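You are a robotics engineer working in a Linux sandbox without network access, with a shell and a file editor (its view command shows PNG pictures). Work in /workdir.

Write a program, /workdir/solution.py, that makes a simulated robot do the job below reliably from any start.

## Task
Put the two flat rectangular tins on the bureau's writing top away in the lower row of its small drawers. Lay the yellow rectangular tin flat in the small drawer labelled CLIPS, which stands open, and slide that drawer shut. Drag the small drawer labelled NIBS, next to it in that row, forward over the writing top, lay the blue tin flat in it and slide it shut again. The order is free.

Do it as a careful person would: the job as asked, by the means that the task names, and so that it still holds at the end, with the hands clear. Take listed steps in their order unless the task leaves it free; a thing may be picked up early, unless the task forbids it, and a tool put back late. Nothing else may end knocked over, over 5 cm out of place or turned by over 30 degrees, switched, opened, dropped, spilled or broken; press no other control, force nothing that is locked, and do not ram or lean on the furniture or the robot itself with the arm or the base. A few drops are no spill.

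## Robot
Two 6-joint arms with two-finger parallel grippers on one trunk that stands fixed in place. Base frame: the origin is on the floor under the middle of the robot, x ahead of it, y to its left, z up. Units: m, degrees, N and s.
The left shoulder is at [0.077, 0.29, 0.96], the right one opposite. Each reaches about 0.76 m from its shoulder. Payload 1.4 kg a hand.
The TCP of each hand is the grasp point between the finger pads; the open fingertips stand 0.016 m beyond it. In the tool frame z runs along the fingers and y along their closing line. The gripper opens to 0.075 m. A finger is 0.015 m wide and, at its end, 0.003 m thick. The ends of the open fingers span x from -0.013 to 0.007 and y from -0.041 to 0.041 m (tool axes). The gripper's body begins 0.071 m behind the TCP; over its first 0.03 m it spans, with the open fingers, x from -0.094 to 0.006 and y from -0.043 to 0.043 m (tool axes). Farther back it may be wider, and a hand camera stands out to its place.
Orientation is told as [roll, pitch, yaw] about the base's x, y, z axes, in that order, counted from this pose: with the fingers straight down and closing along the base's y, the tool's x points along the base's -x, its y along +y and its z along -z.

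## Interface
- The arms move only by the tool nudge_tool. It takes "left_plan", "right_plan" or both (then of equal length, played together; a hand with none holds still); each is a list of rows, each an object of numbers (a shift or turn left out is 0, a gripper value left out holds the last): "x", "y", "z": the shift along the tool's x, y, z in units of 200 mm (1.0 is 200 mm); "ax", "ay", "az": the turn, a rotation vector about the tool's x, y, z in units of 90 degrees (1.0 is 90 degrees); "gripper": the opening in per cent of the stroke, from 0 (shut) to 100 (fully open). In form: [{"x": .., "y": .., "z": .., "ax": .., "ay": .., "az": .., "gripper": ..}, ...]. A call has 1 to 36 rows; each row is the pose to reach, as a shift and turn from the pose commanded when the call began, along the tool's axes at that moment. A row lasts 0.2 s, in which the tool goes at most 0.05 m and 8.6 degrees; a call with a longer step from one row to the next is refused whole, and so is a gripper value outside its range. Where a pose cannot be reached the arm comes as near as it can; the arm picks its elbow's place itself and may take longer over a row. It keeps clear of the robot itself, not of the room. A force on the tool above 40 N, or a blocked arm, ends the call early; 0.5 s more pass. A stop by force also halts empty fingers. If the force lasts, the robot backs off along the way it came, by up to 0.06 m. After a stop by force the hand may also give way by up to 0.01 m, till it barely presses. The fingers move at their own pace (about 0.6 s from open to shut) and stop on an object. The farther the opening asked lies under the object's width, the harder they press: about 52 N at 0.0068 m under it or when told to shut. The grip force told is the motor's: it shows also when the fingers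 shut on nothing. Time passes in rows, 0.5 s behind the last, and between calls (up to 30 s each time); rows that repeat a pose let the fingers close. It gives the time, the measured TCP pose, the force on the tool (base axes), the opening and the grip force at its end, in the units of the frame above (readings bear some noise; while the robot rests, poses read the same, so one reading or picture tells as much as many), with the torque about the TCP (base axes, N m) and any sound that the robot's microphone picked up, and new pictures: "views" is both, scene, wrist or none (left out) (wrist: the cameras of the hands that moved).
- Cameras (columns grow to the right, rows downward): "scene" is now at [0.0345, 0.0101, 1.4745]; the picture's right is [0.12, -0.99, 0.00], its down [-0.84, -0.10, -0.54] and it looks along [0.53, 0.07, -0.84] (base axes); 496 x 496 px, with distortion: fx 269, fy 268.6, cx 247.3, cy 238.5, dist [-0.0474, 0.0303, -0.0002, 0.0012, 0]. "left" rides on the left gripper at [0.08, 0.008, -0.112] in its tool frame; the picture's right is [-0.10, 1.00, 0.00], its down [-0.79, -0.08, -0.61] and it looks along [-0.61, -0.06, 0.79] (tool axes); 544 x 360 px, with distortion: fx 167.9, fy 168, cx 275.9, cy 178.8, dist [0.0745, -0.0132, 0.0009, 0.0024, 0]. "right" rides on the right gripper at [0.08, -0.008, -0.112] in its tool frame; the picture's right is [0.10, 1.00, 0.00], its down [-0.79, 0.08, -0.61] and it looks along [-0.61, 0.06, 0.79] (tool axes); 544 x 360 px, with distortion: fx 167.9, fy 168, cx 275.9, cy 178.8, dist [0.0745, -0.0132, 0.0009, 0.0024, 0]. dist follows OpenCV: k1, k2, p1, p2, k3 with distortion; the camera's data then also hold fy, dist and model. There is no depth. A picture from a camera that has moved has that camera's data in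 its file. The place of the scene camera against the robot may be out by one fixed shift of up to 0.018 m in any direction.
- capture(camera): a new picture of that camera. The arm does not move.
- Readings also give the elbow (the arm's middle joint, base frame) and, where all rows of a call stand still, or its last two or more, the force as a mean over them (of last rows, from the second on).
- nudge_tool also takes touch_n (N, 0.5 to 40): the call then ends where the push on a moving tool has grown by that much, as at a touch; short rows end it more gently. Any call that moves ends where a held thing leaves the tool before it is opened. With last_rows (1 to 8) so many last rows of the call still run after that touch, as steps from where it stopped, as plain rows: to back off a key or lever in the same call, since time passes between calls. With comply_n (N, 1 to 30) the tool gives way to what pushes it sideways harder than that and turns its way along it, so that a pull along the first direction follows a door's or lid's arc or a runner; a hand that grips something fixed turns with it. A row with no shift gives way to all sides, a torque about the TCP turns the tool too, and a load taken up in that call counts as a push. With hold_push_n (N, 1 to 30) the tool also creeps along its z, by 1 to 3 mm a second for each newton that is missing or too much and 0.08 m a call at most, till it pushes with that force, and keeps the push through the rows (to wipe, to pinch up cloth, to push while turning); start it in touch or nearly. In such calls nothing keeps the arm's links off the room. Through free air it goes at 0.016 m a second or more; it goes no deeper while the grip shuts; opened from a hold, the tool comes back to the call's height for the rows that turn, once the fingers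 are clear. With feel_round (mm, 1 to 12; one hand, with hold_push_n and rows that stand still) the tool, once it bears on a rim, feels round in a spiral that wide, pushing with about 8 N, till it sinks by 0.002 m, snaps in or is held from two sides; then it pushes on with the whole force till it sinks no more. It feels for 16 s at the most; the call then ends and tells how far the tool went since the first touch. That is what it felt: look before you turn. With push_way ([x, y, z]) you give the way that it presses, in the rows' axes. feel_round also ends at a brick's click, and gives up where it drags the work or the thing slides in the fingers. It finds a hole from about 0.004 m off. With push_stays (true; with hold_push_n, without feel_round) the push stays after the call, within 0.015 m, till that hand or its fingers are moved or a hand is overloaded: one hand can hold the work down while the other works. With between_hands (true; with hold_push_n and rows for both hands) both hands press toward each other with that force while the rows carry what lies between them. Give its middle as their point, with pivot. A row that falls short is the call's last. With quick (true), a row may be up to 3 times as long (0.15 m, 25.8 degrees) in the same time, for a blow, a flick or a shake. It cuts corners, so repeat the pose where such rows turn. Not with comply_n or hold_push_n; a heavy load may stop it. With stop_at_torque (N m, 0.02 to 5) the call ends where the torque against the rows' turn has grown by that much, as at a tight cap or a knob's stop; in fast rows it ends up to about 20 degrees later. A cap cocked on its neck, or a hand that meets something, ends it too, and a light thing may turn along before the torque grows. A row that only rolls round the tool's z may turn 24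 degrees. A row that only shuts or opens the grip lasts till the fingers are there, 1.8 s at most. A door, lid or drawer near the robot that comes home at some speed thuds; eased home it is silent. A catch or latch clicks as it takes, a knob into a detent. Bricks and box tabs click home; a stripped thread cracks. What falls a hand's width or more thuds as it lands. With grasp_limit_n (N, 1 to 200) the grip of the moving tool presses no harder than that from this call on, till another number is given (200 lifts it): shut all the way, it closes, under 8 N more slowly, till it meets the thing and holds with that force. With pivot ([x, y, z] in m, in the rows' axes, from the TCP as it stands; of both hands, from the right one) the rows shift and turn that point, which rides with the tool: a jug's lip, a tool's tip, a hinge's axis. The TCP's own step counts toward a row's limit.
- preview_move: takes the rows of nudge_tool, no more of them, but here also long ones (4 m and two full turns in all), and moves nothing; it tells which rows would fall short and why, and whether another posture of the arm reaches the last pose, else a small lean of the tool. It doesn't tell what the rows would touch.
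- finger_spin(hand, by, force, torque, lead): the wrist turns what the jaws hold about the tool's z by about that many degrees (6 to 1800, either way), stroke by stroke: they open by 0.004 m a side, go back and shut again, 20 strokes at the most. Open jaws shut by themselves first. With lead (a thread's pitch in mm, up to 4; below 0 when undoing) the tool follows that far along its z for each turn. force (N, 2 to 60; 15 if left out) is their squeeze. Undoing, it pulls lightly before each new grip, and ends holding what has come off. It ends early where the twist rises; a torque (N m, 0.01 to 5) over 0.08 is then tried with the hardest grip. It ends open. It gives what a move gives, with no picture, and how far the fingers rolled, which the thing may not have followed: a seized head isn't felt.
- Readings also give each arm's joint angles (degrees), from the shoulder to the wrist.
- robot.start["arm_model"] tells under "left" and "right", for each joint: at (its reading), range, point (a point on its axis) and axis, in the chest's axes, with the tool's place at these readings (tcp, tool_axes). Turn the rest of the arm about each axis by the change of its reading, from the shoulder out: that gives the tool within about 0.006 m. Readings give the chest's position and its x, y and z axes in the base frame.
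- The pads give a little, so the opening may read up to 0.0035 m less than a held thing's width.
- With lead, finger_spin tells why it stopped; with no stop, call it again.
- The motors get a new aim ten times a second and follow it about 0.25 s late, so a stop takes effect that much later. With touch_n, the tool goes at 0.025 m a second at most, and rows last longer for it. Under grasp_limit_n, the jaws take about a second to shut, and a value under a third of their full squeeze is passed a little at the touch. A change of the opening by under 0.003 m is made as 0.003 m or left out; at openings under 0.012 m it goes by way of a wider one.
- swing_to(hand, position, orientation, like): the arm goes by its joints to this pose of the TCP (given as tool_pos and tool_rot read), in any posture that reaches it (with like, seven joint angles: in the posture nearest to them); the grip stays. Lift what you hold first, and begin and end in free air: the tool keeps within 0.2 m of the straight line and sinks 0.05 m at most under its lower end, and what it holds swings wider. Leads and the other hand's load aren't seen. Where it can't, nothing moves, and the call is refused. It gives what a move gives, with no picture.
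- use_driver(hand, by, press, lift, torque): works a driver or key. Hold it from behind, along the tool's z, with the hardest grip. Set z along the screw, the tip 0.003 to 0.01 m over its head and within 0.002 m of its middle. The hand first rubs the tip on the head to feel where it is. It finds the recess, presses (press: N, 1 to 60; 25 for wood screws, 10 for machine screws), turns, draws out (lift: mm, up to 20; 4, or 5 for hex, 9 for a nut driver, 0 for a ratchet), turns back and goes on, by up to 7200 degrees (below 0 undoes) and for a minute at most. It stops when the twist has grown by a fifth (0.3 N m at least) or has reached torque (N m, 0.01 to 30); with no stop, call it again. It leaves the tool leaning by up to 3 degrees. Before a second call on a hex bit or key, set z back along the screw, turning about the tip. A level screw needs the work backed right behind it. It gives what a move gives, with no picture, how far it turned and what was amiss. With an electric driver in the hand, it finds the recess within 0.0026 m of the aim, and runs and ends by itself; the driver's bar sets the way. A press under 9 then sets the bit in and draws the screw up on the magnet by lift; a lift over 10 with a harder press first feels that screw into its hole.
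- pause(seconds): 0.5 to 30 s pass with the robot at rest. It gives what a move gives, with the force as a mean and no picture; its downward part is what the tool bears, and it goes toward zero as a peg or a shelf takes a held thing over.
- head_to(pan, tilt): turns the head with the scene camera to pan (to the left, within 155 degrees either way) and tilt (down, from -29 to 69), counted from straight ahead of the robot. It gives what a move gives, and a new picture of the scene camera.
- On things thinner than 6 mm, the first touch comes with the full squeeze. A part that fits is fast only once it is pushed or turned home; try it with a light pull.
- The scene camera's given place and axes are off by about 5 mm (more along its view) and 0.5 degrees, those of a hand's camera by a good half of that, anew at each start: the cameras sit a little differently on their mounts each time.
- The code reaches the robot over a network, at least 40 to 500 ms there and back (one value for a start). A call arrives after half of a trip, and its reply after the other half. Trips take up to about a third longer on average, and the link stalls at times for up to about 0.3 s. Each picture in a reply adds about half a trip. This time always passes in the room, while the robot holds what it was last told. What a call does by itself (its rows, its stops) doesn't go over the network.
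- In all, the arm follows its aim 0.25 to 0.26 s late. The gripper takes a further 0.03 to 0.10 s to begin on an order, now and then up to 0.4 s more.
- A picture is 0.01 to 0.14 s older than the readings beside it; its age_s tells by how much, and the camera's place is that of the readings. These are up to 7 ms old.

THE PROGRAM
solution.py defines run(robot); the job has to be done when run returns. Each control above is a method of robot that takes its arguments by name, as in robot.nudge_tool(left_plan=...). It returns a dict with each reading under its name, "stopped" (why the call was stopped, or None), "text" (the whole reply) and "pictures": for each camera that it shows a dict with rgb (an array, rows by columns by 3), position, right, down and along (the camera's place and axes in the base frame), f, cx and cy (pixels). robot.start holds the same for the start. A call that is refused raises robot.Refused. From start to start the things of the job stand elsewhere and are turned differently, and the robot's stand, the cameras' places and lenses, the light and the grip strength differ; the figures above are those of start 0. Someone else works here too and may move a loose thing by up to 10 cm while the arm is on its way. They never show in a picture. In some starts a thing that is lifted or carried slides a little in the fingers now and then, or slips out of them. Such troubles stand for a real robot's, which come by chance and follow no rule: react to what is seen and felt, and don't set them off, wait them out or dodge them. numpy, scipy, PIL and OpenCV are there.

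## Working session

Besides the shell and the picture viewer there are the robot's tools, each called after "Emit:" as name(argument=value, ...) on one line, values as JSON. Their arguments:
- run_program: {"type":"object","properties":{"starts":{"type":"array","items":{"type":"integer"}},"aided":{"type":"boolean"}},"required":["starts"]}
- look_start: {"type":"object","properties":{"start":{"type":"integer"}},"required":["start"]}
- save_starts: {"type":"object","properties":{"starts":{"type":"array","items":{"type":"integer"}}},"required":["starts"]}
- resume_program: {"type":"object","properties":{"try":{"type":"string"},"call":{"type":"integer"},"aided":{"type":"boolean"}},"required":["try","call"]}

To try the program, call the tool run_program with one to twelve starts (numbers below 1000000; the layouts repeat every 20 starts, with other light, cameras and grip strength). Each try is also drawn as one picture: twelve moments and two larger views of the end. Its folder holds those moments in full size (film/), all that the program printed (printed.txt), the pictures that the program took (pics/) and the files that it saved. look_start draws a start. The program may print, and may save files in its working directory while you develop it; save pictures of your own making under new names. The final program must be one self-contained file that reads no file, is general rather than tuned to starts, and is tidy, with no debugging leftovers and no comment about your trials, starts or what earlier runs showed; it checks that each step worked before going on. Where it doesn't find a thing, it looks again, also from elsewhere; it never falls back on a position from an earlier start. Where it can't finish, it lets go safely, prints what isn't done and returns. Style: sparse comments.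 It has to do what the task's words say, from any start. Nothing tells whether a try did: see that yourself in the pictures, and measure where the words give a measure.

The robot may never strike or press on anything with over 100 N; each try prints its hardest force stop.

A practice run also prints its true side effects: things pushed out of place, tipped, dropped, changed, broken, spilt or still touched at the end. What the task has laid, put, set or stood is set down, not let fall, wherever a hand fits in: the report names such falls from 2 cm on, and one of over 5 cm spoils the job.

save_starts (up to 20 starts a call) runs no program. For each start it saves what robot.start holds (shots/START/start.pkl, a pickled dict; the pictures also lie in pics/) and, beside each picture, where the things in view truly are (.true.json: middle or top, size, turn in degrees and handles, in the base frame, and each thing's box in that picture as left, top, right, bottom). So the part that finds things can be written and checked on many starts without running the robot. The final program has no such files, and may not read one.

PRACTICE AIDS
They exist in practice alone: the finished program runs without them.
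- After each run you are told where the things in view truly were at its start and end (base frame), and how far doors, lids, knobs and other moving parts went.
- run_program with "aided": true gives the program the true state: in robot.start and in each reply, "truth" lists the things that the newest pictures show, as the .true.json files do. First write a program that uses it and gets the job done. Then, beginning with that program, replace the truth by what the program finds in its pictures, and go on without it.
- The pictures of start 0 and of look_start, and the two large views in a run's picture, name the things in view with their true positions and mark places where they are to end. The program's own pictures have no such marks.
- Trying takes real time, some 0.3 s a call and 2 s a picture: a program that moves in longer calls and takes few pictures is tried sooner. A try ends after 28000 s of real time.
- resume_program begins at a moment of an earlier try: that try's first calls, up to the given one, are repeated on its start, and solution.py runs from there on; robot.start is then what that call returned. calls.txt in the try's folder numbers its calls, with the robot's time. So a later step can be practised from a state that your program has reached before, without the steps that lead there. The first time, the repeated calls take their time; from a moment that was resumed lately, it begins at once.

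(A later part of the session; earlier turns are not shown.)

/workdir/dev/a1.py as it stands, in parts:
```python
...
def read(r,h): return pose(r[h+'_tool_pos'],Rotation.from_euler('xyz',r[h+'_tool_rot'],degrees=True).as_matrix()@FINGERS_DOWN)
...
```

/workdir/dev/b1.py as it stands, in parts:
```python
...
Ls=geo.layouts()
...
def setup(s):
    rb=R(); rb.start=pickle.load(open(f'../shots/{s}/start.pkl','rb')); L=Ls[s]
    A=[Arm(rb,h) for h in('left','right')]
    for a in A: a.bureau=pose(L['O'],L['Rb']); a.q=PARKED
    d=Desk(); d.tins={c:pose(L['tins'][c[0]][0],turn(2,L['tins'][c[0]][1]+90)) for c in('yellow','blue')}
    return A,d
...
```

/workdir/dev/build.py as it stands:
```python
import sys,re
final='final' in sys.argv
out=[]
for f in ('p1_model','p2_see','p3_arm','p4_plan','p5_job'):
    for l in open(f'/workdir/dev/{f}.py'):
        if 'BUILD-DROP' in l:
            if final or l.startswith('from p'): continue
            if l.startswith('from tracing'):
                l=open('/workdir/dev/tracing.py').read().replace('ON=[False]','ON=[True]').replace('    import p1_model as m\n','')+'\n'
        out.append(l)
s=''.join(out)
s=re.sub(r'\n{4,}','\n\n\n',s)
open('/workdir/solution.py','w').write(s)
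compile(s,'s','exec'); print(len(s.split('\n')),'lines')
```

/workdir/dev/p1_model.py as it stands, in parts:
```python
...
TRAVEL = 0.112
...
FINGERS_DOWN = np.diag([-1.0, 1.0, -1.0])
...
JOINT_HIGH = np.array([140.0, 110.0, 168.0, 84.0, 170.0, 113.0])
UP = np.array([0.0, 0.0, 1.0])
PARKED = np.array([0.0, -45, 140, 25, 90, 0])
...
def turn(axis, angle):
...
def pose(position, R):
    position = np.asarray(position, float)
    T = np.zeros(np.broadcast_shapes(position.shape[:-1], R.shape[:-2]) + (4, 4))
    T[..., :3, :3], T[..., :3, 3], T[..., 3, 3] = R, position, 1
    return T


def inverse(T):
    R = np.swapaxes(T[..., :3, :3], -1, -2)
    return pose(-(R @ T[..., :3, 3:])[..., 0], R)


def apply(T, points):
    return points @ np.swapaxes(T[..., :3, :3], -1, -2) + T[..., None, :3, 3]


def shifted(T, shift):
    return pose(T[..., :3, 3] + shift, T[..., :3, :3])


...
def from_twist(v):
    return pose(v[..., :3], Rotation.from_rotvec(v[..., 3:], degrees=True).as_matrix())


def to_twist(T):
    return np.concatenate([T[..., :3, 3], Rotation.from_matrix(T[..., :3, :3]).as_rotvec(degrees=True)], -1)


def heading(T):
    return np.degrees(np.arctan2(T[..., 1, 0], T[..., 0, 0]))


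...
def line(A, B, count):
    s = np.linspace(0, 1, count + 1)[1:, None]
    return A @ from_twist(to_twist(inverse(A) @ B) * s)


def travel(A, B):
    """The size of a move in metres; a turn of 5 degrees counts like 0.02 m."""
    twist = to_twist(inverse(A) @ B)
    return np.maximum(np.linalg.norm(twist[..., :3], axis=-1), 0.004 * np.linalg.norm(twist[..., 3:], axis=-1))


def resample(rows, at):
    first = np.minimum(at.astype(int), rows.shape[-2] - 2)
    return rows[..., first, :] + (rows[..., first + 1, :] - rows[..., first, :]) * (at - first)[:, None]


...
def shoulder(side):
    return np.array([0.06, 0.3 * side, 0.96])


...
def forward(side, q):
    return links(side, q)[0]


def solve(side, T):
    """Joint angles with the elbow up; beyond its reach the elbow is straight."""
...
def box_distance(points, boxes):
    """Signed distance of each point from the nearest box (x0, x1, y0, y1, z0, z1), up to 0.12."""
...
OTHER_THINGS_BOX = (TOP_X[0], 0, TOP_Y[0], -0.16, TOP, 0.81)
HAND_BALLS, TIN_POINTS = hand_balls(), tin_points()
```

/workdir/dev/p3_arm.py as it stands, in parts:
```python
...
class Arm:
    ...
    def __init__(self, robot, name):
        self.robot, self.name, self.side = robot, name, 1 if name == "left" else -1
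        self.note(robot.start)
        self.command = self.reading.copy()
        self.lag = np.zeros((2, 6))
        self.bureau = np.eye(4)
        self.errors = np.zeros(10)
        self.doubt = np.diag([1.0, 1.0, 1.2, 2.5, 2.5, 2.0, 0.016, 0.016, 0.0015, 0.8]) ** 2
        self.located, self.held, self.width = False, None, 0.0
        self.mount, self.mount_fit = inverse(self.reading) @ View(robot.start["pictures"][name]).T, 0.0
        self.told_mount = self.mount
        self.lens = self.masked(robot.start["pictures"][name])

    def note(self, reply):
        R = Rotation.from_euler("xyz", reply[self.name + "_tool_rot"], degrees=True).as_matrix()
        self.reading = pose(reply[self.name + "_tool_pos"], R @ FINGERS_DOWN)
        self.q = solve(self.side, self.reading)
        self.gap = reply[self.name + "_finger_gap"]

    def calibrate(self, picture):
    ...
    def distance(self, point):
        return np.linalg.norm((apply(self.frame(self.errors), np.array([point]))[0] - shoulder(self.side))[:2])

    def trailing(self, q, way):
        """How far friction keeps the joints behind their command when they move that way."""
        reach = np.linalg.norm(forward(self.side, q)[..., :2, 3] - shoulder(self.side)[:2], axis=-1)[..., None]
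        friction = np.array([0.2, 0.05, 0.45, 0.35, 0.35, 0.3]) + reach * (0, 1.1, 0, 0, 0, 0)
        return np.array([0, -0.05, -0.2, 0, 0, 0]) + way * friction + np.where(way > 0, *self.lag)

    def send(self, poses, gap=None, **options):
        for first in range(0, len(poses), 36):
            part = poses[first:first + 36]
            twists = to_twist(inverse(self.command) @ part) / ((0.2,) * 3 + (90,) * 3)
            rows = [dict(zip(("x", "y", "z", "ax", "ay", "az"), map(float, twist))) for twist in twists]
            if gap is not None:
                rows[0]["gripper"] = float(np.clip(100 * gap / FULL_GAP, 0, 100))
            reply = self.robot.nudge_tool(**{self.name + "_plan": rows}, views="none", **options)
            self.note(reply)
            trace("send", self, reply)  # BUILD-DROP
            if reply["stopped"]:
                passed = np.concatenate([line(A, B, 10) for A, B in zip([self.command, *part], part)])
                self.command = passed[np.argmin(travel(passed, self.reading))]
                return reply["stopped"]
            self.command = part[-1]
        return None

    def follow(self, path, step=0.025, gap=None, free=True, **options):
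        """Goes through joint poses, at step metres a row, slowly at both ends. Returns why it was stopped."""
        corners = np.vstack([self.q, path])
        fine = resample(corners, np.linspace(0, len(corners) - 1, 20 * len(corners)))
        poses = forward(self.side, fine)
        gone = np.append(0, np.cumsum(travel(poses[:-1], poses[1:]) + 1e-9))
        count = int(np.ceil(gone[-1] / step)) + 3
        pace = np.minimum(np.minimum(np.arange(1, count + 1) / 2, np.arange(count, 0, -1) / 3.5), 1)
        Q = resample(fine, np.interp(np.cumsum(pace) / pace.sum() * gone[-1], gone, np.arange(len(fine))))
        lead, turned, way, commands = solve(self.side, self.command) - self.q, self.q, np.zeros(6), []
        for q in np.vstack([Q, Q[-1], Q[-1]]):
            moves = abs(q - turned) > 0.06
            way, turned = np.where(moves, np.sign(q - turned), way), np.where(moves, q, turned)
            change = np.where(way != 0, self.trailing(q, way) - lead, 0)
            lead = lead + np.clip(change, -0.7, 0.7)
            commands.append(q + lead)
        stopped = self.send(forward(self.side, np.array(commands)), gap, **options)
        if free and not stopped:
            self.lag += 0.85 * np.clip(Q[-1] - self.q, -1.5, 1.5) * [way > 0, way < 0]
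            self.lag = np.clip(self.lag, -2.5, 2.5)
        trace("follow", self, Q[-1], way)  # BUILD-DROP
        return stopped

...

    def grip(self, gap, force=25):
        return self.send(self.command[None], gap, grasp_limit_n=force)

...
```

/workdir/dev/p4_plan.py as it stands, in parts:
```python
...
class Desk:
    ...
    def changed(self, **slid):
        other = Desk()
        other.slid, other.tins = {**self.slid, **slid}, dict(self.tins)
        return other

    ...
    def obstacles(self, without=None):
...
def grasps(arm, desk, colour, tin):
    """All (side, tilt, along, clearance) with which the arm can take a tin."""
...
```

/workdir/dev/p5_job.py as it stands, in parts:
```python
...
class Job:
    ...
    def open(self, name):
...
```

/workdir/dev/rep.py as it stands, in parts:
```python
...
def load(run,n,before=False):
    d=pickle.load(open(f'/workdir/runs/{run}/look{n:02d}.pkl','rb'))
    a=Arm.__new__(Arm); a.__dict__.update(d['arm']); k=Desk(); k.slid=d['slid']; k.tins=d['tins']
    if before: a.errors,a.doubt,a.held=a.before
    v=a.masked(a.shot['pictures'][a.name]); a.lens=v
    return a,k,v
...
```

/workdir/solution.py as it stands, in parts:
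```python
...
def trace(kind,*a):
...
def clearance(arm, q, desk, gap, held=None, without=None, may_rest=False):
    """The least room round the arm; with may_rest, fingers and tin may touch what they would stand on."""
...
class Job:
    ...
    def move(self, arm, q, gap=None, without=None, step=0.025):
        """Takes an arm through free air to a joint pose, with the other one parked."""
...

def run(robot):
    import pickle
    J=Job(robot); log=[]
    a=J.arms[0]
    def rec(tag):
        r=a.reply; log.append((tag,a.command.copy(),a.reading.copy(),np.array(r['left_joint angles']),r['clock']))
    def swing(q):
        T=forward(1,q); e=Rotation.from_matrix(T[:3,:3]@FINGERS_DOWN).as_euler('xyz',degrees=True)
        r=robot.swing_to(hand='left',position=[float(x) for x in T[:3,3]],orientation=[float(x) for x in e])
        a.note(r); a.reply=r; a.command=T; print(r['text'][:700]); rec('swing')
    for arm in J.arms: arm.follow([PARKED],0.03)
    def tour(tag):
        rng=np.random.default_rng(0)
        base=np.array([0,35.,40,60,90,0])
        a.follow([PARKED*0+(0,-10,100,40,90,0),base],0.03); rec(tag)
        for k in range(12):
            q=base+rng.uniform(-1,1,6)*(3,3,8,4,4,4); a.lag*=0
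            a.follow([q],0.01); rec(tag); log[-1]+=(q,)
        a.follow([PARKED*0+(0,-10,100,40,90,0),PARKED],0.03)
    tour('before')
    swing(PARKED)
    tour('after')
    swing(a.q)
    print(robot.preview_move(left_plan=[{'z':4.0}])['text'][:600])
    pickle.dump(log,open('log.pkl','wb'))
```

Emit:
run_program(starts=[0])

```text
start 0: the program ran to its end; ended at 114 s after 33 calls; force stops 0; side effects: none; picture: runs/012_start0/film.png
truly, at the start (base frame, m): paper clip tin middle [0.601, 0.007, 0.782], turned -70.0 degrees; clips drawer middle [0.708, 0.086, 0.812], slid to 0.112 (shut 0.0, open 0.112); nibs drawer middle [0.82, -0.064, 0.812], slid to 0.0 (shut 0.0, open 0.112); nib tin middle [0.603, -0.123, 0.782], turned 127.0 degrees; polishing block middle [0.541, -0.33, 0.792], turned -80.0 degrees
truly, at the end (base frame, m): paper clip tin middle [0.601, 0.007, 0.782], turned -70.0 degrees; clips drawer middle [0.708, 0.086, 0.812], slid to 0.112 (shut 0.0, open 0.112); nibs drawer middle [0.82, -0.064, 0.812], slid to 0.0 (shut 0.0, open 0.112); nib tin middle [0.603, -0.123, 0.782], turned 127.0 degrees; polishing block middle [0.541, -0.33, 0.792], turned -80.0 degrees; beeswax tin middle [0.696, -0.33, 0.787], turned -90.0 degrees; label pad middle [0.65, 0.5, 0.807], turned 0.0 degrees
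truly, parts that move: clips drawer slides from 0 (shut) to 112 (open) mm: 112 at the start, 112 to 112 on the way, 112 at the end; nibs drawer slides from 0 (shut) to 112 (open) mm: 0 at the start, 0 to 0 on the way, 0 at the end; bills drawer slides from 0 (shut) to 112 (open) mm: 0 at the start, 0 to 0 on the way, 0 at the end; left cookbook cupboard door turns from 0 (shut) to 100 (open) degrees: 0 at the start, 0 to 0 on the way, 0 at the end
clock: 60.2
left_tool_pos: [0.3276, 0.3004, 1.0277]
left_tool_rot: [0.6, -60.1, -0.6]
left_contact_force: [0.2, 1.7, 0.2]
left_torque: [0.02, 0.05, -0.03]
left_finger_gap: 0.075
left_gripper_force: 0.2
left_joint angles: [0.0, -45.3, 0.0, 139.9, 25.3, 90.0, -0.3]
left_elbow: [-0.1081, 0.2999, 1.1461]
right_tool_pos: [0.3265, -0.3024, 1.0267]
right_tool_rot: [-0.6, -60.1, 0.0]
right_contact_force: [0.3, 1.1, 0.8]
right_torque: [0.0, 0.06, 0.0]
right_finger_gap: 0.075
right_gripper_force: 0.0
right_joint angles: [-0.2, -45.7, 0.0, 140.3, 25.3, 90.4, -0.1]
right_elbow: [-0.1092, -0.2989, 1.1451]
chest position: [0.0, -0.0, 0.96]
chest axes: [[1.0, 0.0, 0.0], [0.0, 1.0, 0.0], [0.0, 0.0, 1.0]]
he
clock: 112.8
left_tool_pos: [0.3294, 0.2988, 1.0299]
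left_tool_rot: [0.3, -60.5, -0.7]
left_contact_force: [-0.1, -0.6, -0.1]
left_torque: [0.0, -0.03, 0.01]
left_finger_gap: 0.075
left_gripper_force: 0.0
left_joint angles: [0.3, -45.2, 0.0, 139.7, 25.0, 89.9, -0.2]
left_elbow: [-0.1071, 0.301, 1.146]
right_tool_pos: [0.3267, -0.3023, 1.0265]
right_tool_rot: [-0.7, -60.1, 0.1]
right_contact_force: [0.1, 0.2, 0.3]
right_torque: [0.01, 0.05, -0.05]
right_finger_gap: 0.075
right_gripper_force: 0.1
right_joint angles: [-0.2, -45.7, 0.0, 140.3, 25.2, 90.4, -0.2]
right_elbow: [-0.1089, -0.2989, 1.1439]
chest position: [0.0, -0.0, 0.96]
chest axes: [[1.0, 0.0, 0.0], [0.0, 1.0, 0.0], [0.0, 0.0, 1.0]
left hand would fall short: row 1 (row 1: the arm is stretched; short by 0.277 m and 0.0 degrees; no clear posture reaches the last pose from here)
```

```bash
cd /workdir/dev && R=$(ls -d ../runs/*_start0 | tail -1); cat > d1.py <<E
import pickle
from p1_model import *
np.set_printoptions(suppress=True,linewidth=200,precision=1)
for e in pickle.load(open('$R/log.pkl','rb')):
    tag,C,T,j,t=e[:5]; q=solve(1,T)
    print(tag,'%.1f'%t,'q',q,'cmd-q',solve(1,C)-q,'joints-q',j[[0,1,3,4,5,6]]-q if 0 else j,'err',(q-e[5]) if len(e)>5 else '')
E
python3 d1.py
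```

```text
before 11.4 q [-0.1 35.2 39.8 60.  89.7 -0.2] cmd-q [-0.1  0.4 -0.4  0.4 -0.1 -0.1] joints-q [ 0.  35.2  0.  39.7 60.  89.8 -0.1] err 
before 15.0 q [ 0.8 33.6 31.2 56.2 92.5  3.3] cmd-q [ 0.2 -0.7  0.8 -0.5  0.4  0.3] joints-q [ 0.8 33.4  0.  31.5 56.1 92.4  3.3] err [-0.  -0.  -1.5  0.1 -0.  -0. ]
before 19.2 q [ 0.5 37.1 40.6 64.  92.7 -4.1] cmd-q [-0.  -0.1  0.4 -0.2  0.2 -0.2] joints-q [ 0.5 37.1  0.  40.7 64.  92.7 -4.1] err [-0.2  0.7 -0.1  0.5  0.2 -0.1]
before 22.1 q [ 2.1 32.4 43.9 57.4 93.1  0.1] cmd-q [ 0.2 -0.9  0.  -0.4  0.2  0.6] joints-q [ 2.1 32.5  0.  43.6 57.6 93.1  0. ] err [-0.   0.2  0.2  0.   0.2 -0.3]
before 25.5 q [-1.2 34.9 32.7 56.3 91.2  1.3] cmd-q [-0.2  0.2 -0.9  0.3 -0.2  0.1] joints-q [-1.2 35.   0.  32.5 56.4 91.2  1.4] err [ 0.   0.4  0.2 -0.7 -0.2  0.2]
before 30.1 q [ 0.6 33.9 47.8 64.3 91.7  0.9] cmd-q [ 0.3 -0.2  0.4 -0.1  0.1  0. ] joints-q [ 0.6 33.9  0.  47.7 64.3 91.7  0.9] err [-0.1 -0.4 -0.2  0.4  0.2 -0.3]
before 34.0 q [ 1.3 35.5 32.9 62.  90.2 -1.4] cmd-q [ 0.  -0.5  0.6 -0.5 -0.4 -0.4] joints-q [ 1.3 35.1  0.  33.5 61.6 90.2 -1.4] err [ 0.2  1.1 -1.3  0.2  0.   0.1]
before 38.0 q [-0.  37.6 47.8 58.2 90.9 -1.6] cmd-q [-0.3  0.3 -0.6  0.4  0.  -0.2] joints-q [ 0.  37.7  0.  47.6 58.3 90.9 -1.6] err [ 0.1  0.3  0.8 -0.7  0.3 -0.2]
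before 41.8 q [ 0.6 34.5 35.9 64.6 87.6  1.1] cmd-q [ 0.1 -1.2  1.7 -1.1 -0.1  0.2] joints-q [ 0.6 34.4  0.  36.3 64.4 87.6  1.1] err [ 0.1  0.5 -2.3  1.5 -0.2  0.1]
before 45.4 q [-2.5 36.4 45.5 57.2 92.9 -3.4] cmd-q [-0.2  1.2 -0.6  0.3  0.5 -0.4] joints-q [-2.5 36.5  0.  45.3 57.4 92.9 -3.4] err [ 0.  -0.6  0.9 -0.7 -0.1  0.1]
before 48.8 q [-1.  32.6 39.1 62.6 87.7 -3.9] cmd-q [ 0.2 -0.3 -0.6  0.1 -0.2 -0. ] joints-q [-1.  32.6  0.  39.2 62.5 87.8 -3.8] err [-0.  -0.3 -0.1  0.2 -0.2 -0.3]
before 51.5 q [-0.5 33.7 32.6 60.5 88.7  1.3] cmd-q [ 0.1  0.1  0.2 -0.2  0.1  0.4] joints-q [-0.5 33.5  0.  33.  60.3 88.7  1.3] err [ 0.1  0.5 -0.8 -0.1  0.3 -0.1]
before 54.9 q [-1.8 38.  38.2 56.4 90.9  3.5] cmd-q [-0.2  0.2 -0.1  0.1  0.5  0.2] joints-q [-1.8 38.1  0.  38.  56.5 90.9  3.5] err [-0.   0.4  0.3 -0.4 -0.1  0.1]
swing 60.2 q [  0.  -45.3 140.   25.3  90.1  -0.3] cmd-q [-0.   0.3  0.  -0.3 -0.1  0.3] joints-q [  0.  -45.3   0.  139.9  25.3  90.   -0.3] err 
after 64.2 q [-0.  34.2 40.6 59.7 90.   0.2] cmd-q [ 0.   1.1 -1.2  0.7  0.1  0. ] joints-q [ 0.  34.2  0.  40.5 59.7 90.   0.2] err 
after 67.6 q [ 0.8 33.7 30.8 56.7 92.4  3.3] cmd-q [ 0.3 -0.8  1.2 -1.   0.4  0.3] joints-q [ 0.8 33.5  0.  31.2 56.5 92.5  3.3] err [-0.1  0.1 -1.8  0.6 -0.1  0. ]
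after 71.7 q [ 0.5 36.5 41.4 63.4 92.8 -3.9] cmd-q [-0.   0.4 -0.4  0.4  0.1 -0.4] joints-q [ 0.5 36.6  0.  41.3 63.4 92.8 -3.9] err [-0.2  0.2  0.7 -0.1  0.3  0.1]
after 74.7 q [ 2.1 32.3 43.5 57.3 93.   0.3] cmd-q [ 0.3 -0.8  0.5 -0.3  0.2  0.3] joints-q [ 2.1 32.4  0.  43.4 57.4 93.1  0.3] err [-0.1  0.1 -0.2 -0.1  0.1 -0. ]
after 78.1 q [-1.2 35.4 30.7 57.5 91.3  1.2] cmd-q [-0.2 -0.3  1.1 -0.9 -0.3  0.3] joints-q [-1.2 35.4  0.  30.8 57.5 91.2  1.1] err [ 0.   0.9 -1.7  0.5 -0.1  0. ]
after 82.7 q [ 0.7 33.9 48.6 64.  91.7  1.5] cmd-q [ 0.2 -0.2 -0.4  0.2  0.1  0. ] joints-q [ 0.7 33.8  0.  48.8 63.9 91.7  1.5] err [ 0.  -0.4  0.6  0.2  0.2  0.3]
after 86.7 q [ 1.3 35.1 34.3 61.2 90.3 -1.4] cmd-q [-0.  -0.1 -0.8  0.2 -0.4 -0.4] joints-q [ 1.3 35.   0.  34.4 61.1 90.3 -1.4] err [ 0.2  0.7  0.2 -0.6  0.1  0.1]
after 90.6 q [-0.2 37.3 47.7 58.  90.9 -1.9] cmd-q [-0.1  0.7 -0.5  0.6  0.   0. ] joints-q [-0.2 37.3  0.  47.7 58.  90.8 -1.9] err [-0.1 -0.1  0.8 -0.9  0.3 -0.5]
after 94.2 q [ 0.5 34.4 37.3 63.6 87.7  0.7] cmd-q [ 0.2 -1.   0.3 -0.1 -0.3  0.5] joints-q [ 0.6 34.2  0.  37.6 63.4 87.7  0.7] err [-0.   0.3 -1.   0.5 -0.1 -0.2]
after 97.7 q [-2.6 37.  45.7 57.  93.  -3.6] cmd-q [-0.1  0.6 -0.9  0.5  0.4 -0.2] joints-q [-2.6 37.1  0.  45.5 57.2 93.  -3.6] err [-0.1 -0.   1.2 -0.9 -0.  -0.1]
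after 101.3 q [-0.9 32.8 38.7 62.6 87.9 -3.8] cmd-q [ 0.1 -0.5 -0.1  0.2 -0.4 -0.1] joints-q [-0.9 32.7  0.  38.8 62.5 87.9 -3.8] err [ 0.1 -0.1 -0.5  0.2  0.1 -0.2]
after 104.1 q [-0.6 33.7 33.2 60.1 88.8  1.4] cmd-q [ 0.2  0.1 -0.4  0.2 -0.   0.3] joints-q [-0.6 33.6  0.  33.1 60.2 88.7  1.4] err [-0.   0.5 -0.3 -0.5  0.4  0. ]
after 107.5 q [-1.7 37.8 38.1 56.4 90.9  3.4] cmd-q [-0.3  0.5 -0.1  0.1  0.4  0.3] joints-q [-1.7 37.7  0.  38.3 56.4 91.   3.5] err [ 0.1  0.1  0.3 -0.4 -0.1  0. ]
swing 112.8 q [  0.2 -45.1 139.7  24.9  89.9  -0.2] cmd-q [ 0.  0. -0. -0.  0.  0.] joints-q [  0.3 -45.2   0.  139.7  25.   89.9  -0.2] err 
```

```bash
cd /workdir/dev && cat > d2.py <<E
import pickle
from p1_model import *
np.set_printoptions(suppress=True,linewidth=200,precision=1)
L=pickle.load(open('../runs/012_start0/log.pkl','rb'))
for p,e in zip(L,L[1:]):
    if len(e)<6: continue
    tag,C,T,j,t,q=e; G=forward(1,q)
    print(tag[0],'move',(G-p[2])[:3,3]*1000,'dq',q-solve(1,p[2]),'err',(T-G)[:3,3]*1000,to_twist(inverse(G)@T)[3:],'vs cmd',(T-C)[:3,3]*1000,to_twist(inverse(C)@T)[3:])
E
python3 d2.py; python3 - <<'E'
import pickle
s=pickle.load(open('/workdir/shots/0/start.pkl','rb')); print(s.keys())
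E
```

```text
b move [13.4 -3.1 70.9] dq [ 0.9 -1.6 -7.1 -3.8  2.8  3.5] err [-0.3  0.3  9.9] [ 0.1 -1.4 -0.1] vs cmd [ 1.2  1.4 -1.9] [0.2 0.3 0.2]
b move [ -24.7    7.4 -104.8] dq [-0.1  2.8  9.5  7.2  0.1 -7.3] err [-0.5  1.9 -6.6] [-0.2  1.2  0.1] vs cmd [ 0.2 -1.2  0.5] [ 0.3 -0.1 -0.1]
b move [  8.1 -18.1  38.7] dq [ 1.7 -4.9  3.1 -6.6  0.2  4.4] err [ 0.2  1.  -3.2] [-0.2  0.4  0.3] vs cmd [ 1.2  2.  -8.6] [-0.   1.2  0.5]
b move [17.8 25.1 56.2] dq [ -3.3   2.1 -11.4  -0.4  -1.7   1.1] err [ 3.2 -0.7 -2.9] [ 0.2 -0.1 -0.2] vs cmd [-0.1 -1.5 -2.7] [-0.   0.3  0.3]
b move [ -48.5  -16.5 -108.2] dq [ 1.9 -0.6 15.3  7.5  0.3 -0.1] err [-1.9  2.   3.9] [-0.3 -0.2  0.2] vs cmd [1.  2.4 0.5] [-0.  -0.1 -0.3]
b move [30.7 -8.  84.2] dq [  0.6   0.5 -13.6  -2.5  -1.5  -2.4] err [ 3.7 -1.6 -2.3] [0.1 0.  0. ] vs cmd [ 0.4  1.1 -2.2] [-0.4  0.4 -0.4]
b move [ -6.6  13.8 -97. ] dq [-1.4  1.9 14.1 -3.1  0.4  0. ] err [ 1.1  0.5 -6.3] [-0.3  0.4  0.3] vs cmd [-0.3 -2.7 -0.3] [ 0.2 -0.1  0. ]
b move [ -7.9 -16.2  79.4] dq [ 0.6 -3.6 -9.5  5.  -3.1  2.6] err [-1.2 -1.4  6.5] [ 0.3 -0.4 -0. ] vs cmd [ 1.2  1.7 -2.6] [-0.2  0.6  0.1]
b move [ 15.   48.3 -60. ] dq [-3.1  2.5  8.7 -6.7  5.4 -4.6] err [-0.2 -0.6  1.1] [ 0.1 -0.4 -0.1] vs cmd [-1.7 -3.8  7.1] [ 0.6 -0.9 -0.3]
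b move [-14.8 -28.7  58.2] dq [ 1.5 -3.5 -6.3  5.1 -5.  -0.2] err [-1.7 -0.1  2.7] [ 0.2 -0.2  0.3] vs cmd [ 0.7  2.5 -6.3] [-0.3  0.8 -0.2]
b move [13.  -5.7 35.6] dq [ 0.4  0.6 -5.7 -2.   0.7  5.2] err [2.6 0.2 1. ] [-0.2 -0.4  0.1] vs cmd [-0.8  1.3  1.1] [-0.  -0.   0.3]
b move [ 18.5  17.9 -59.5] dq [-1.3  3.9  5.2 -3.7  2.4  2.1] err [ 1.9 -0.2 -4.7] [ 0.1  0.3 -0.1] vs cmd [-0.2 -3.   1.6] [ 0.6 -0.2  0.3]
a move [15.9 -3.2 66.3] dq [ 0.9 -0.5 -7.9 -3.5  2.5  3.1] err [-1.2  0.4  9.3] [ 0.1 -1.1 -0.1] vs cmd [ 0.3  1.5 -2.5] [0.2 0.6 0.2]
a move [ -23.8    7.3 -104.2] dq [-0.1  2.7  9.9  6.7  0.1 -7.3] err [-0.6  2.3 -5.3] [-0.4  0.8 -0.2] vs cmd [ 0.1 -0.7  1.8] [ 0.  -0.4 -0.4]
a move [  8.2 -18.5  37.4] dq [ 1.7 -4.3  2.3 -6.   0.1  4.2] err [0.8 1.  0.5] [-0.2 -0.2 -0. ] vs cmd [ 1.8  2.  -4.9] [0.  0.6 0.2]
a move [17.2 25.1 52.5] dq [ -3.3   2.2 -11.   -0.3  -1.7   0.8] err [ 2.  -0.5  1.3] [ 0.1 -0.3  0. ] vs cmd [-1.3 -1.3  1.5] [-0.1  0.1  0.4]
a move [ -47.3  -16.7 -112.4] dq [ 1.9 -1.1 17.2  6.3  0.2  0. ] err [-2.7  0.4 -0.1] [-0.2  0.3 -0.3] vs cmd [ 0.2  1.3 -3.5] [ 0.   0.4 -0.1]
a move [31.5 -6.4 88.2] dq [  0.4   0.5 -14.4  -2.2  -1.5  -3. ] err [ 3.9 -1.9 -5.9] [0.1 0.3 0. ] vs cmd [ 0.6  0.8 -5.8] [-0.4  0.7 -0.4]
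a move [ -6.8  14.1 -93.4] dq [-1.4  2.3 12.6 -2.3  0.3 -0. ] err [ 1.5  1.9 -2.4] [-0.4 -0.2  0.4] vs cmd [ 0.1 -1.3  3.6] [ 0.1 -0.7  0.1]
a move [ -8.3 -17.6  75.5] dq [ 0.7 -3.2 -9.5  5.2 -3.1  2.9] err [0.3 0.1 1.9] [ 0.1 -0.1  0.2] vs cmd [ 2.7  3.2 -7.2] [-0.4  0.8  0.4]
a move [ 13.5  46.8 -55.4] dq [-3.   2.6  7.3 -5.7  5.3 -4.3] err [ 0.8  1.  -4.8] [-0.   0.2  0. ] vs cmd [-0.7 -2.2  1.2] [ 0.4 -0.3 -0.2]
a move [-15.8 -30.3  64.1] dq [ 1.6 -4.  -6.5  5.3 -5.1  0. ] err [-0.5 -0.4  4. ] [-0.  -0.5  0.2] vs cmd [ 1.9  2.3 -5. ] [-0.5  0.5 -0.2]
a move [11.8 -5.4 34.3] dq [ 0.3  0.4 -5.2 -1.9  0.5  5.1] err [ 3.4  1.1 -0.9] [-0.4 -0.3 -0. ] vs cmd [-0.   2.2 -0.8] [-0.2  0.1  0.2]
a move [ 17.7  17.  -57.6] dq [-1.2  4.   4.7 -3.3  2.3  2. ] err [ 1.4 -0.9 -2.1] [0.1 0.  0. ] vs cmd [-0.7 -3.7  4.2] [ 0.7 -0.5  0.5]
dict_keys(['stopped', 'text', 'clock', 'left_tool_pos', 'left_tool_rot', 'left_contact_force', 'left_torque', 'left_finger_gap', 'left_gripper_force', 'left_joint angles', 'left_elbow', 'right_tool_pos', 'right_tool_rot', 'right_contact_force', 'right_torque', 'right_finger_gap', 'right_gripper_force', 'right_joint angles', 'right_elbow', 'chest position', 'chest axes', 'head pan, tilt', 'pictures', 'arm_model'])
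```

```bash
cd /workdir/dev && python3 - <<'E'
s=open('p3_arm.py').read()
old=s[s.index("    def trailing(self"):s.index("    def send(self")]
s=s.replace(old,'''    def friction(self, q):
        """How far the joints stay behind their command when they move."""
        reach = np.linalg.norm(forward(self.side, q)[:2, 3] - shoulder(self.side)[:2])
        return np.array([0.2, 0.05 + 0.9 * reach, 0.35, 0.3, 0.35, 0.3])

''')
old=s[s.index("    def follow(self"):s.index("    def grip(self")]
s=s.replace(old,'''    def follow(self, path, step=0.025, gap=None, keep=False, share=1.0, **options):
        """Goes through joint poses, at step metres a row, slowly at both ends. Returns why it was stopped.

        The command leads each joint by its friction; with keep, a greater lead that it has already stays.
        """
        corners = np.vstack([self.q, path])
        fine = resample(corners, np.linspace(0, len(corners) - 1, 20 * len(corners)))
        poses = forward(self.side, fine)
        gone = np.append(0, np.cumsum(travel(poses[:-1], poses[1:]) + 1e-9))
        count = int(np.ceil(gone[-1] / step)) + 3
        pace = np.minimum(np.minimum(np.arange(1, count + 1) / 2, np.arange(count, 0, -1) / 3.5), 1)
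        Q = resample(fine, np.interp(np.cumsum(pace) / pace.sum() * gone[-1], gone, np.arange(len(fine))))
        lead, turned, way, commands = solve(self.side, self.command) - self.q - SAG, self.q, np.zeros(6), []
        for q in np.vstack([Q, Q[-1], Q[-1]]):
            moves = abs(q - turned) > 0.06
            way, turned = np.where(moves, np.sign(q - turned), way), np.where(moves, q, turned)
            wanted = share * self.friction(q)
            if keep:
                wanted = np.maximum(wanted, way * lead)
            lead = lead + np.clip(way * wanted - lead, -0.7, 0.7) * abs(way)
            commands.append(q + lead + SAG)
        stopped = self.send(forward(self.side, np.array(commands)), gap, **options)
        trace("follow", self, Q[-1], way)  # BUILD-DROP
        return stopped

    def miss(self, q, goal):
        """The tool's way from the joint pose q to goal, in millimetres; a degree counts like 2."""
        return to_twist(inverse(forward(self.side, q)) @ forward(self.side, goal)) * (1000, 1000, 1000, 2, 2, 2)

    def settle(self, goal, within=2.5, share=0.7, keep=True):
        for _ in range(4):
            miss = self.miss(self.q, goal)
            if np.linalg.norm(miss) < within:
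                break
            J = 10 * self.miss(self.q, self.q + 0.1 * np.eye(6))
            self.follow([self.q + np.linalg.solve(J @ J.T + 1.5 * np.eye(6), J @ miss)], 0.005, keep=keep, share=share)

''')
s=s.replace("        self.lag = np.zeros((2, 6))\n","")
open('p3_arm.py','w').write(s)
s=open('p1_model.py').read()
s=s.replace("UP = np.array","SAG = np.array([0, -0.05, -0.15, 0, 0, 0])\nUP = np.array",1)
open('p1_model.py','w').write(s)
E
python3 build.py; python3 - <<'E'
s=open('/workdir/solution.py').read()
s=s[:s.index('def run(robot):')]+'''
def run(robot):
    import pickle
    J=Job(robot); log=[]
    a=J.arms[0]
    for arm in J.arms: arm.follow([PARKED],0.03)
    a.follow([np.array([0,-10,100,40,90,0.])],0.03)
    for base in ([0,35.,40,60,90,0],[0,20.,85,-10,90,0]):
      for share,keep in ((0.4,True),(0.7,True),(1.0,True)):
        rng=np.random.default_rng(0); E=[]
        for k in range(8):
            q=base+rng.uniform(-1,1,6)*(2,2,7,4,4,4)
            a.follow([q],0.012); e=[a.miss(a.q,q)]
            for i in range(3):
                m=a.miss(a.q,q); Jm=10*a.miss(a.q,a.q+0.1*np.eye(6))
                a.follow([a.q+np.linalg.solve(Jm@Jm.T+1.5*np.eye(6),Jm@m)],0.005,keep=keep,share=share); e.append(a.miss(a.q,q))
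            E.append(e)
        log.append((base,share,np.array(E)))
    pickle.dump(log,open('log.pkl','wb'))
'''
open('/workdir/solution.py','w').write(s)
import sys; sys.path.insert(0,'.')
from b1 import *
A,d=setup(0); a=A[0]
for q in ([0,20.,85,-10,90,0],[2,22,92,-6,94,0]): print(forward(1,np.array(q))[:3,3]*1000,clearance(a,np.array(q),d,.075))
E
```

```text
1314 lines
[ 658.   300.  1137.8] 0.06499999731779099
[ 641.7  291.3 1044. ] 0.06499999731779099
```

Emit:
run_program(starts=[0])

```text
start 0: the program ran to its end; ended at 497 s after 195 calls; force stops 0; side effects: none; picture: runs/013_start0/film.png
truly, at the start (base frame, m): paper clip tin middle [0.601, 0.007, 0.782], turned -70.0 degrees; clips drawer middle [0.708, 0.086, 0.812], slid to 0.112 (shut 0.0, open 0.112); nibs drawer middle [0.82, -0.064, 0.812], slid to 0.0 (shut 0.0, open 0.112); nib tin middle [0.603, -0.123, 0.782], turned 127.0 degrees; polishing block middle [0.541, -0.33, 0.792], turned -80.0 degrees
truly, at the end (base frame, m): paper clip tin middle [0.601, 0.007, 0.782], turned -70.0 degrees; clips drawer middle [0.708, 0.086, 0.812], slid to 0.112 (shut 0.0, open 0.112); nibs drawer middle [0.82, -0.064, 0.812], slid to 0.0 (shut 0.0, open 0.112); nib tin middle [0.603, -0.123, 0.782], turned 127.0 degrees; polishing block middle [0.541, -0.33, 0.792], turned -80.0 degrees; left cookbook cupboard door middle [0.754, 0.012, 1.287], turned to 0.0 degrees (shut 0.0, open 100.0); cakes tin middle [0.853, 0.054, 1.051], turned -94.0 degrees; mocha cup middle [0.84, 0.056, 1.307], turned -141.0 degrees; bills drawer middle [0.82, 0.086, 0.897], slid to 0.0 (shut 0.0, open 0.112); label pad middle [0.65, 0.5, 0.807], turned 0.0 degrees; mocha cup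 middle [0.836, -0.043, 1.307], turned -141.0 degrees; soups tin middle [0.85, -0.072, 1.051], turned -85.0 degrees; beeswax tin middle [0.696, -0.33, 0.787], turned -90.0 degrees
truly, parts that move: clips drawer slides from 0 (shut) to 112 (open) mm: 112 at the start, 112 to 112 on the way, 112 at the end; nibs drawer slides from 0 (shut) to 112 (open) mm: 0 at the start, 0 to 0 on the way, 0 at the end; left cookbook cupboard door turns from 0 (shut) to 100 (open) degrees: 0 at the start, 0 to 0 on the way, 0 at the end; bills drawer slides from 0 (shut) to 112 (open) mm: 0 at the start, 0 to 0 on the way, 0 at the end; receipts drawer slides from 0 (shut) to 112 (open) mm: 0 at the start, 0 to 0 on the way, 0 at the end
```

```bash
cd /workdir/dev && R=$(ls -d ../runs/*_start0 | tail -1); python3 - <<E
import pickle,numpy as np
np.set_printoptions(suppress=True,linewidth=200,precision=1)
for base,share,E in pickle.load(open('$R/log.pkl','rb')):
    n=np.linalg.norm(E[...,:3],axis=-1); print(base,share,'median',np.median(n,0),'max',n.max(0),'rot',np.linalg.norm(E[...,3:],axis=-1).mean(0)/2); print('   ',n.T.round(1).tolist()[1:])
E
```

```text
[0, 35.0, 40, 60, 90, 0] 0.4 median [2.5 2.8 2.4 4.9] max [ 6.4  6.6  9.  15.7] rot [0.6 0.5 0.5 1. ]
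    [[3.4, 2.1, 1.3, 6.6, 5.2, 1.1, 1.9, 4.8], [7.4, 1.7, 4.1, 9.0, 2.0, 2.8, 1.7, 1.6], [11.6, 8.5, 3.5, 15.7, 1.1, 6.2, 1.0, 3.6]]
[0, 35.0, 40, 60, 90, 0] 0.7 median [3.7 3.7 3.3 1.7] max [6.6 8.8 8.4 6.8] rot [0.5 0.6 0.5 0.5]
    [[7.8, 3.5, 1.6, 8.8, 3.9, 3.5, 0.5, 4.5], [8.4, 1.1, 2.7, 5.1, 1.2, 3.9, 0.3, 6.1], [1.7, 1.3, 0.9, 1.7, 2.3, 1.0, 5.3, 6.8]]
[0, 35.0, 40, 60, 90, 0] 1.0 median [4.3 2.5 3.8 2.8] max [ 6.5 14.8  7.1  7.7] rot [0.5 0.7 0.6 0.6]
    [[1.7, 2.6, 14.8, 8.7, 1.2, 3.2, 2.4, 2.5], [7.1, 2.1, 3.2, 4.6, 4.4, 5.3, 2.4, 1.8], [5.5, 1.9, 3.6, 2.0, 6.1, 7.7, 1.9, 1.3]]
[0, 20.0, 85, -10, 90, 0] 0.4 median [2.1 2.  1.1 1.1] max [6.6 4.  3.2 3.4] rot [0.4 0.3 0.3 0.3]
    [[1.3, 2.2, 2.2, 2.3, 1.1, 4.0, 1.1, 1.7], [0.7, 3.2, 1.4, 0.8, 1.3, 0.8, 0.2, 1.6], [0.4, 3.4, 1.1, 0.8, 1.7, 0.4, 1.8, 1.0]]
[0, 20.0, 85, -10, 90, 0] 0.7 median [2.4 2.6 1.3 1.6] max [3.5 5.8 2.2 2.4] rot [0.4 0.5 0.2 0.2]
    [[1.4, 4.6, 1.7, 0.7, 3.6, 3.4, 0.7, 5.8], [1.2, 1.9, 0.9, 1.3, 2.1, 0.6, 1.1, 2.2], [2.4, 1.3, 1.9, 0.6, 2.1, 1.4, 1.8, 0.6]]
[0, 20.0, 85, -10, 90, 0] 1.0 median [2.5 2.7 1.2 1. ] max [4.9 5.7 2.8 2.4] rot [0.4 0.4 0.3 0.3]
    [[2.6, 1.1, 2.2, 2.7, 4.2, 1.8, 4.0, 5.7], [0.9, 0.7, 2.8, 0.9, 1.5, 1.5, 0.7, 2.6], [0.7, 0.6, 1.2, 0.8, 2.4, 1.5, 0.7, 2.3]]
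```

```bash
cd /workdir/dev && cp /workdir/solution.py /tmp/exp.py && python3 - <<'E'
s=open('p3_arm.py').read()
old=s[s.index("        lead, turned, way, commands ="):s.index("        stopped = self.send(forward(self.side, np.array(commands))")]
s=s.replace(old,'''        lead, turned, way, commands = solve(self.side, self.command) - self.q, self.q, np.zeros(6), []
        first = lead
        for q in np.vstack([Q, Q[-1], Q[-1]]):
            moves = abs(q - turned) > 0.06
            way, turned = np.where(moves, np.sign(q - turned), way), np.where(moves, q, turned)
            wanted = first + share * (way - self.way) * self.friction(q) if keep else SAG + way * self.friction(q)
            lead = lead + np.clip(wanted - lead, -0.7, 0.7) * abs(way)
            commands.append(q + lead)
        self.way = np.where(way == 0, self.way, way)
''')
s=s.replace("        self.bureau = np.eye(4)\n","        self.way = np.zeros(6)\n        self.bureau = np.eye(4)\n")
open('p3_arm.py','w').write(s)
E
python3 build.py; python3 - <<'E'
s=open('/workdir/solution.py').read(); e=open('/tmp/exp.py').read()
e=e[e.index('def run(robot):'):].replace("([0,35.,40,60,90,0],[0,20.,85,-10,90,0])","([0,35.,40,60,90,0],)").replace("((0.4,True),(0.7,True),(1.0,True))","((0.,True),(0.3,True),(0.6,True))").replace("range(8)","range(12)")
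open('/workdir/solution.py','w').write(s[:s.index('def run(robot):')]+e)
E
```

```text
1315 lines
```

Emit:
run_program(starts=[0])

```text
start 0: the program ran to its end; ended at 363 s after 147 calls; force stops 0; side effects: none; picture: runs/014_start0/film.png
truly, at the start (base frame, m): paper clip tin middle [0.601, 0.007, 0.782], turned -70.0 degrees; clips drawer middle [0.708, 0.086, 0.812], slid to 0.112 (shut 0.0, open 0.112); nibs drawer middle [0.82, -0.064, 0.812], slid to 0.0 (shut 0.0, open 0.112); nib tin middle [0.603, -0.123, 0.782], turned 127.0 degrees; polishing block middle [0.541, -0.33, 0.792], turned -80.0 degrees
truly, at the end (base frame, m): paper clip tin middle [0.601, 0.007, 0.782], turned -70.0 degrees; clips drawer middle [0.708, 0.086, 0.812], slid to 0.112 (shut 0.0, open 0.112); nibs drawer middle [0.82, -0.064, 0.812], slid to 0.0 (shut 0.0, open 0.112); nib tin middle [0.603, -0.123, 0.782], turned 127.0 degrees; polishing block middle [0.541, -0.33, 0.792], turned -80.0 degrees; label pad middle [0.65, 0.5, 0.807], turned 0.0 degrees; cakes tin middle [0.853, 0.054, 1.051], turned -94.0 degrees; bills drawer middle [0.82, 0.086, 0.897], slid to 0.0 (shut 0.0, open 0.112); left cookbook cupboard door middle [0.754, 0.012, 1.287], turned to 0.0 degrees (shut 0.0, open 100.0); mocha cup middle [0.84, 0.056, 1.307], turned -141.0 degrees; beeswax tin middle [0.696, -0.33, 0.787], turned -90.0 degrees
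truly, parts that move: clips drawer slides from 0 (shut) to 112 (open) mm: 112 at the start, 112 to 112 on the way, 112 at the end; nibs drawer slides from 0 (shut) to 112 (open) mm: 0 at the start, 0 to 0 on the way, 0 at the end; left cookbook cupboard door turns from 0 (shut) to 100 (open) degrees: 0 at the start, 0 to 0 on the way, 0 at the end; bills drawer slides from 0 (shut) to 112 (open) mm: 0 at the start, 0 to 0 on the way, 0 at the end
```

```bash
cd /workdir/dev && R=$(ls -d ../runs/*_start0 | tail -1); python3 - <<E
import pickle,numpy as np
np.set_printoptions(suppress=True,linewidth=200,precision=1)
for base,share,E in pickle.load(open('$R/log.pkl','rb')):
    n=np.linalg.norm(E[...,:3],axis=-1); print(base,share,'median',np.median(n,0),'max',n.max(0),'rot',np.linalg.norm(E[...,3:],axis=-1).mean(0)/2,'best-so-far',np.median(np.minimum.accumulate(n,1),0),np.minimum.accumulate(n,1).max(0))
E
```

```text
[0, 35.0, 40, 60, 90, 0] 0.0 median [1.8 1.9 2.5 2.3] max [5.7 4.6 4.9 5.3] rot [0.3 0.3 0.4 0.4] best-so-far [1.8 1.8 1.3 1.3] [5.7 4.6 2.3 2.3]
[0, 35.0, 40, 60, 90, 0] 0.3 median [2.3 2.2 1.6 1.5] max [ 5.5  4.6  9.5 11.5] rot [0.3 0.3 0.4 0.3] best-so-far [2.3 2.  1.1 1.1] [5.5 4.2 4.2 1.8]
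[0, 35.0, 40, 60, 90, 0] 0.6 median [4.3 3.1 3.5 3.1] max [ 9.9 10.8 11.5  9.6] rot [0.5 0.6 0.6 0.7] best-so-far [4.3 3.  2.5 2.1] [9.9 9.9 8.  7.8]
```

```bash
cd /workdir/dev && python3 - <<'E'
s=open('p3_arm.py').read()
s=s.replace("        self.way = np.zeros(6)\n","")
old=s[s.index("    def follow(self"):s.index("        corners = np.vstack([self.q, path])")]
s=s.replace(old,'''    def follow(self, path, step=0.025, gap=None, keep=False):
        """Goes through joint poses, at step metres a row, slowly at both ends. Returns why it was stopped.

        The command leads each joint by its friction, or with keep by as much as it does now.
        """
''')
old=s[s.index("        first = lead\n"):s.index('        trace("follow"')]
s=s.replace(old,'''        for q in np.vstack([Q, Q[-1], Q[-1]]):
            moves = abs(q - turned) > 0.06
            way, turned = np.where(moves, np.sign(q - turned), way), np.where(moves, q, turned)
            if not keep:
                lead = lead + np.clip(SAG + way * self.friction(q) - lead, -0.7, 0.7) * abs(way)
            commands.append(q + lead)
        stopped = self.send(forward(self.side, np.array(commands)), gap)
''')
old=s[s.index("    def miss(self"):s.index("    def grip(self")]
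s=s.replace(old,'''    def settle(self, goal, within=0.0025):
        for _ in range(4):
            miss = to_twist(inverse(self.reading) @ forward(self.side, goal))
            if np.linalg.norm(miss * (1, 1, 1, 0.001, 0.001, 0.001)) < within:
                break
            stopped = self.send(line(self.command, self.command @ from_twist(0.85 * np.clip(miss, -MISS, MISS)), 3)[[0, 1, 2, 2]])
            trace("follow", self, goal, np.zeros(6))  # BUILD-DROP
            if stopped:
                return stopped
        return None

    def relax(self):
        """Stops pulling or pushing."""
        self.send(line(self.command, forward(self.side, self.q + SAG), 5))

    def resync(self):
        """Makes the commanded pose known again after a call has been cut short."""
        if self.adrift:
            target = self.reading
            angles = Rotation.from_matrix(target[:3, :3] @ FINGERS_DOWN).as_euler("xyz", degrees=True)
            self.note(self.robot.swing_to(hand=self.name, position=target[:3, 3].tolist(), orientation=angles.tolist(),
                                          like=self.angles))
            self.command, self.adrift = target, False

''')
s=s.replace('''                self.command = passed[np.argmin(travel(passed, self.reading))]
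''','''                self.command, self.adrift = passed[np.argmin(travel(passed, self.reading))], True
''')
s=s.replace("        self.command = self.reading.copy()\n","        self.command, self.adrift = self.reading, False\n")
s=s.replace('''        self.gap = reply[self.name + "_finger_gap"]
''','''        self.gap, self.angles = reply[self.name + "_finger_gap"], list(reply[self.name + "_joint angles"])
''')
s=s.replace("np.clip(miss, -MISS, MISS)","miss")
open('p3_arm.py','w').write(s)
E
cat > e1.py <<'E'
from b1 import *
import json,glob
from p5_job import Job
B={}
for s in range(20):
    L=Ls[s]; T=inverse(pose(L['O'],L['Rb']))
    for f in glob.glob(f'../shots/{s}/pics/*.true.json'):
        t=json.load(open(f)); t=t if isinstance(t,list) else t.get('things',t)
        for e in (t if isinstance(t,list) else t.values()):
            if e['name'] in('polishing block','beeswax tin'): B[s,e['name']]=(apply(T,np.array([e['middle']]))[0]*1000,e['size'])
print('block',[B[k][0][:2].round().tolist() for k in B if 'block' in k[1]],[B[k][1] for k in B][:2]); print('wax',[B[k][0][:2].round().tolist() for k in B if 'wax' in k[1]][:5])
rng=np.random.default_rng(0); bad=[]; n=0
for s in range(20):
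    A,d0=setup(s)
    for c,name in(('yellow','CLIPS'),('blue','NIBS')):
        for k in range(9):
            d=d0.changed() if c=='yellow' else d0.changed(CLIPS=0)
            if c=='blue': del d.tins['yellow']
            for _ in range(99):
                a=rng.uniform(0,6.3); r=rng.uniform(.04,.1)*(k>0); T=shifted(d0.tins[c],np.array([r*np.cos(a),r*np.sin(a),0]))@pose(np.zeros(3),turn(2,rng.uniform(-20,20)*(k>0)))
                P=apply(T,TIN_POINTS); ob=[b for b in d.changed(CLIPS=TRAVEL).obstacles(c) if b!=OTHER_THINGS_BOX]
                if k==0 or (box_distance(P,ob).min()>.005 and P[:,0].min()>-.285 and P[:,1].max()<.243): break
            d.tins[c]=T; n+=1
            g=[len(grasps(a,d,c,T)) for a in A]
            if not sum(g): bad.append((s,c,k,(T[:2,3]*1000).round().tolist(),round(heading(T)),'shut:',sum(len(grasps(a,d.changed(CLIPS=0),c,T)) for a in A),[round(a.distance(T[:3,3]),2) for a in A]))
print(len(bad),n); [print(*b) for b in bad]
E
python3 e1.py
```

```text
Traceback (most recent call last):
  File "/workdir/dev/e1.py", line 10, in <module>
    if e['name'] in('polishing block','beeswax tin'): B[s,e['name']]=(apply(T,np.array([e['middle']]))[0]*1000,e['size'])
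                                                                                        ~^^^^^^^^^^
KeyError: 'middle'
```

```bash
cd /workdir/dev && python3 -c "
import json;t=json.load(open('../shots/0/pics/000_scene.true.json'));t=t if isinstance(t,list) else t.get('things',t)
print([e for e in t if 'block' in e['name'] or 'wax tin' in e['name']])"; sed -i "s/e\['middle'\]/e.get('centre') or e.get('center') or e.get('position') or e.get('pos')/" e1.py; grep -n "def layouts" -A14 geo.py | grep -n "\['" | head -5
```

```text
[{'name': 'polishing block', 'centre': [0.541, -0.33, 0.792], 'size': [0.06, 0.044, 0.035], 'yaw': -80.0, 'tilt': 0, 'foot_top_z': [0.775, 0.81], 'box': [372, 223, 391, 240]}]
5:56-        for c in ['scene','left','right']:
6:57-            for t in json.load(open(f'/workdir/shots/{i}/pics/000_{c}.true.json'))['things']: T[t['name']]=t
7:58-        ax=-np.array(T['nibs drawer']['axis']); yaw=np.degrees(np.arctan2(ax[1],ax[0])); Rb=Rz(yaw)
8:59-        O=np.array(T['nibs drawer']['handles'][0])+Rb[:,0]*0.021; O[2]=0
9:60-        tins={k:(Rb.T@(np.array(T[n]['centre'])-O),T[n]['yaw']-yaw) for k,n in (('y','paper clip tin'),('b','nib tin'),('p','polishing block'),('w','beeswax tin')) if n in T}
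```

```bash
cd /workdir/dev && time python3 e1.py
```

```text
block [[-224.0, -266.0], [-199.0, -228.0], [-215.0, -266.0], [-199.0, -251.0], [-229.0, -266.0], [-199.0, -197.0], [-198.0, -228.0], [-174.0, -267.0], [-162.0, -266.0], [-199.0, -243.0], [-199.0, -214.0], [-153.0, -266.0], [-199.0, -202.0], [-199.0, -236.0], [-171.0, -266.0], [-164.0, -266.0], [-199.0, -218.0], [-160.0, -266.0], [-199.0, -221.0], [-199.0, -204.0]] [[0.06, 0.044, 0.035], [0.06, 0.044, 0.035]]
wax [[-69.0, -266.0], [-69.0, -266.0], [-69.0, -266.0], [-69.0, -266.0], [-69.0, -266.0]]
8 360
0 yellow 2 [-82.0, 37.0] 0 shut: 2 [np.float64(0.7), np.float64(0.68)]
8 yellow 1 [-184.0, 131.0] 22 shut: 18 [np.float64(0.91), np.float64(0.61)]
8 yellow 5 [-173.0, 117.0] 18 shut: 20 [np.float64(0.91), np.float64(0.6)]
19 yellow 0 [-166.0, 158.0] 15 shut: 15 [np.float64(0.87), np.float64(0.63)]
19 yellow 1 [-214.0, 197.0] 33 shut: 3 [np.float64(0.87), np.float64(0.67)]
19 yellow 2 [-211.0, 182.0] 30 shut: 6 [np.float64(0.86), np.float64(0.66)]
19 yellow 3 [-210.0, 181.0] 31 shut: 6 [np.float64(0.86), np.float64(0.66)]
19 yellow 8 [-178.0, 202.0] 10 shut: 3 [np.float64(0.9), np.float64(0.68)]
real	0m6.041s
user	0m5.592s
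sys	0m0.382s
```

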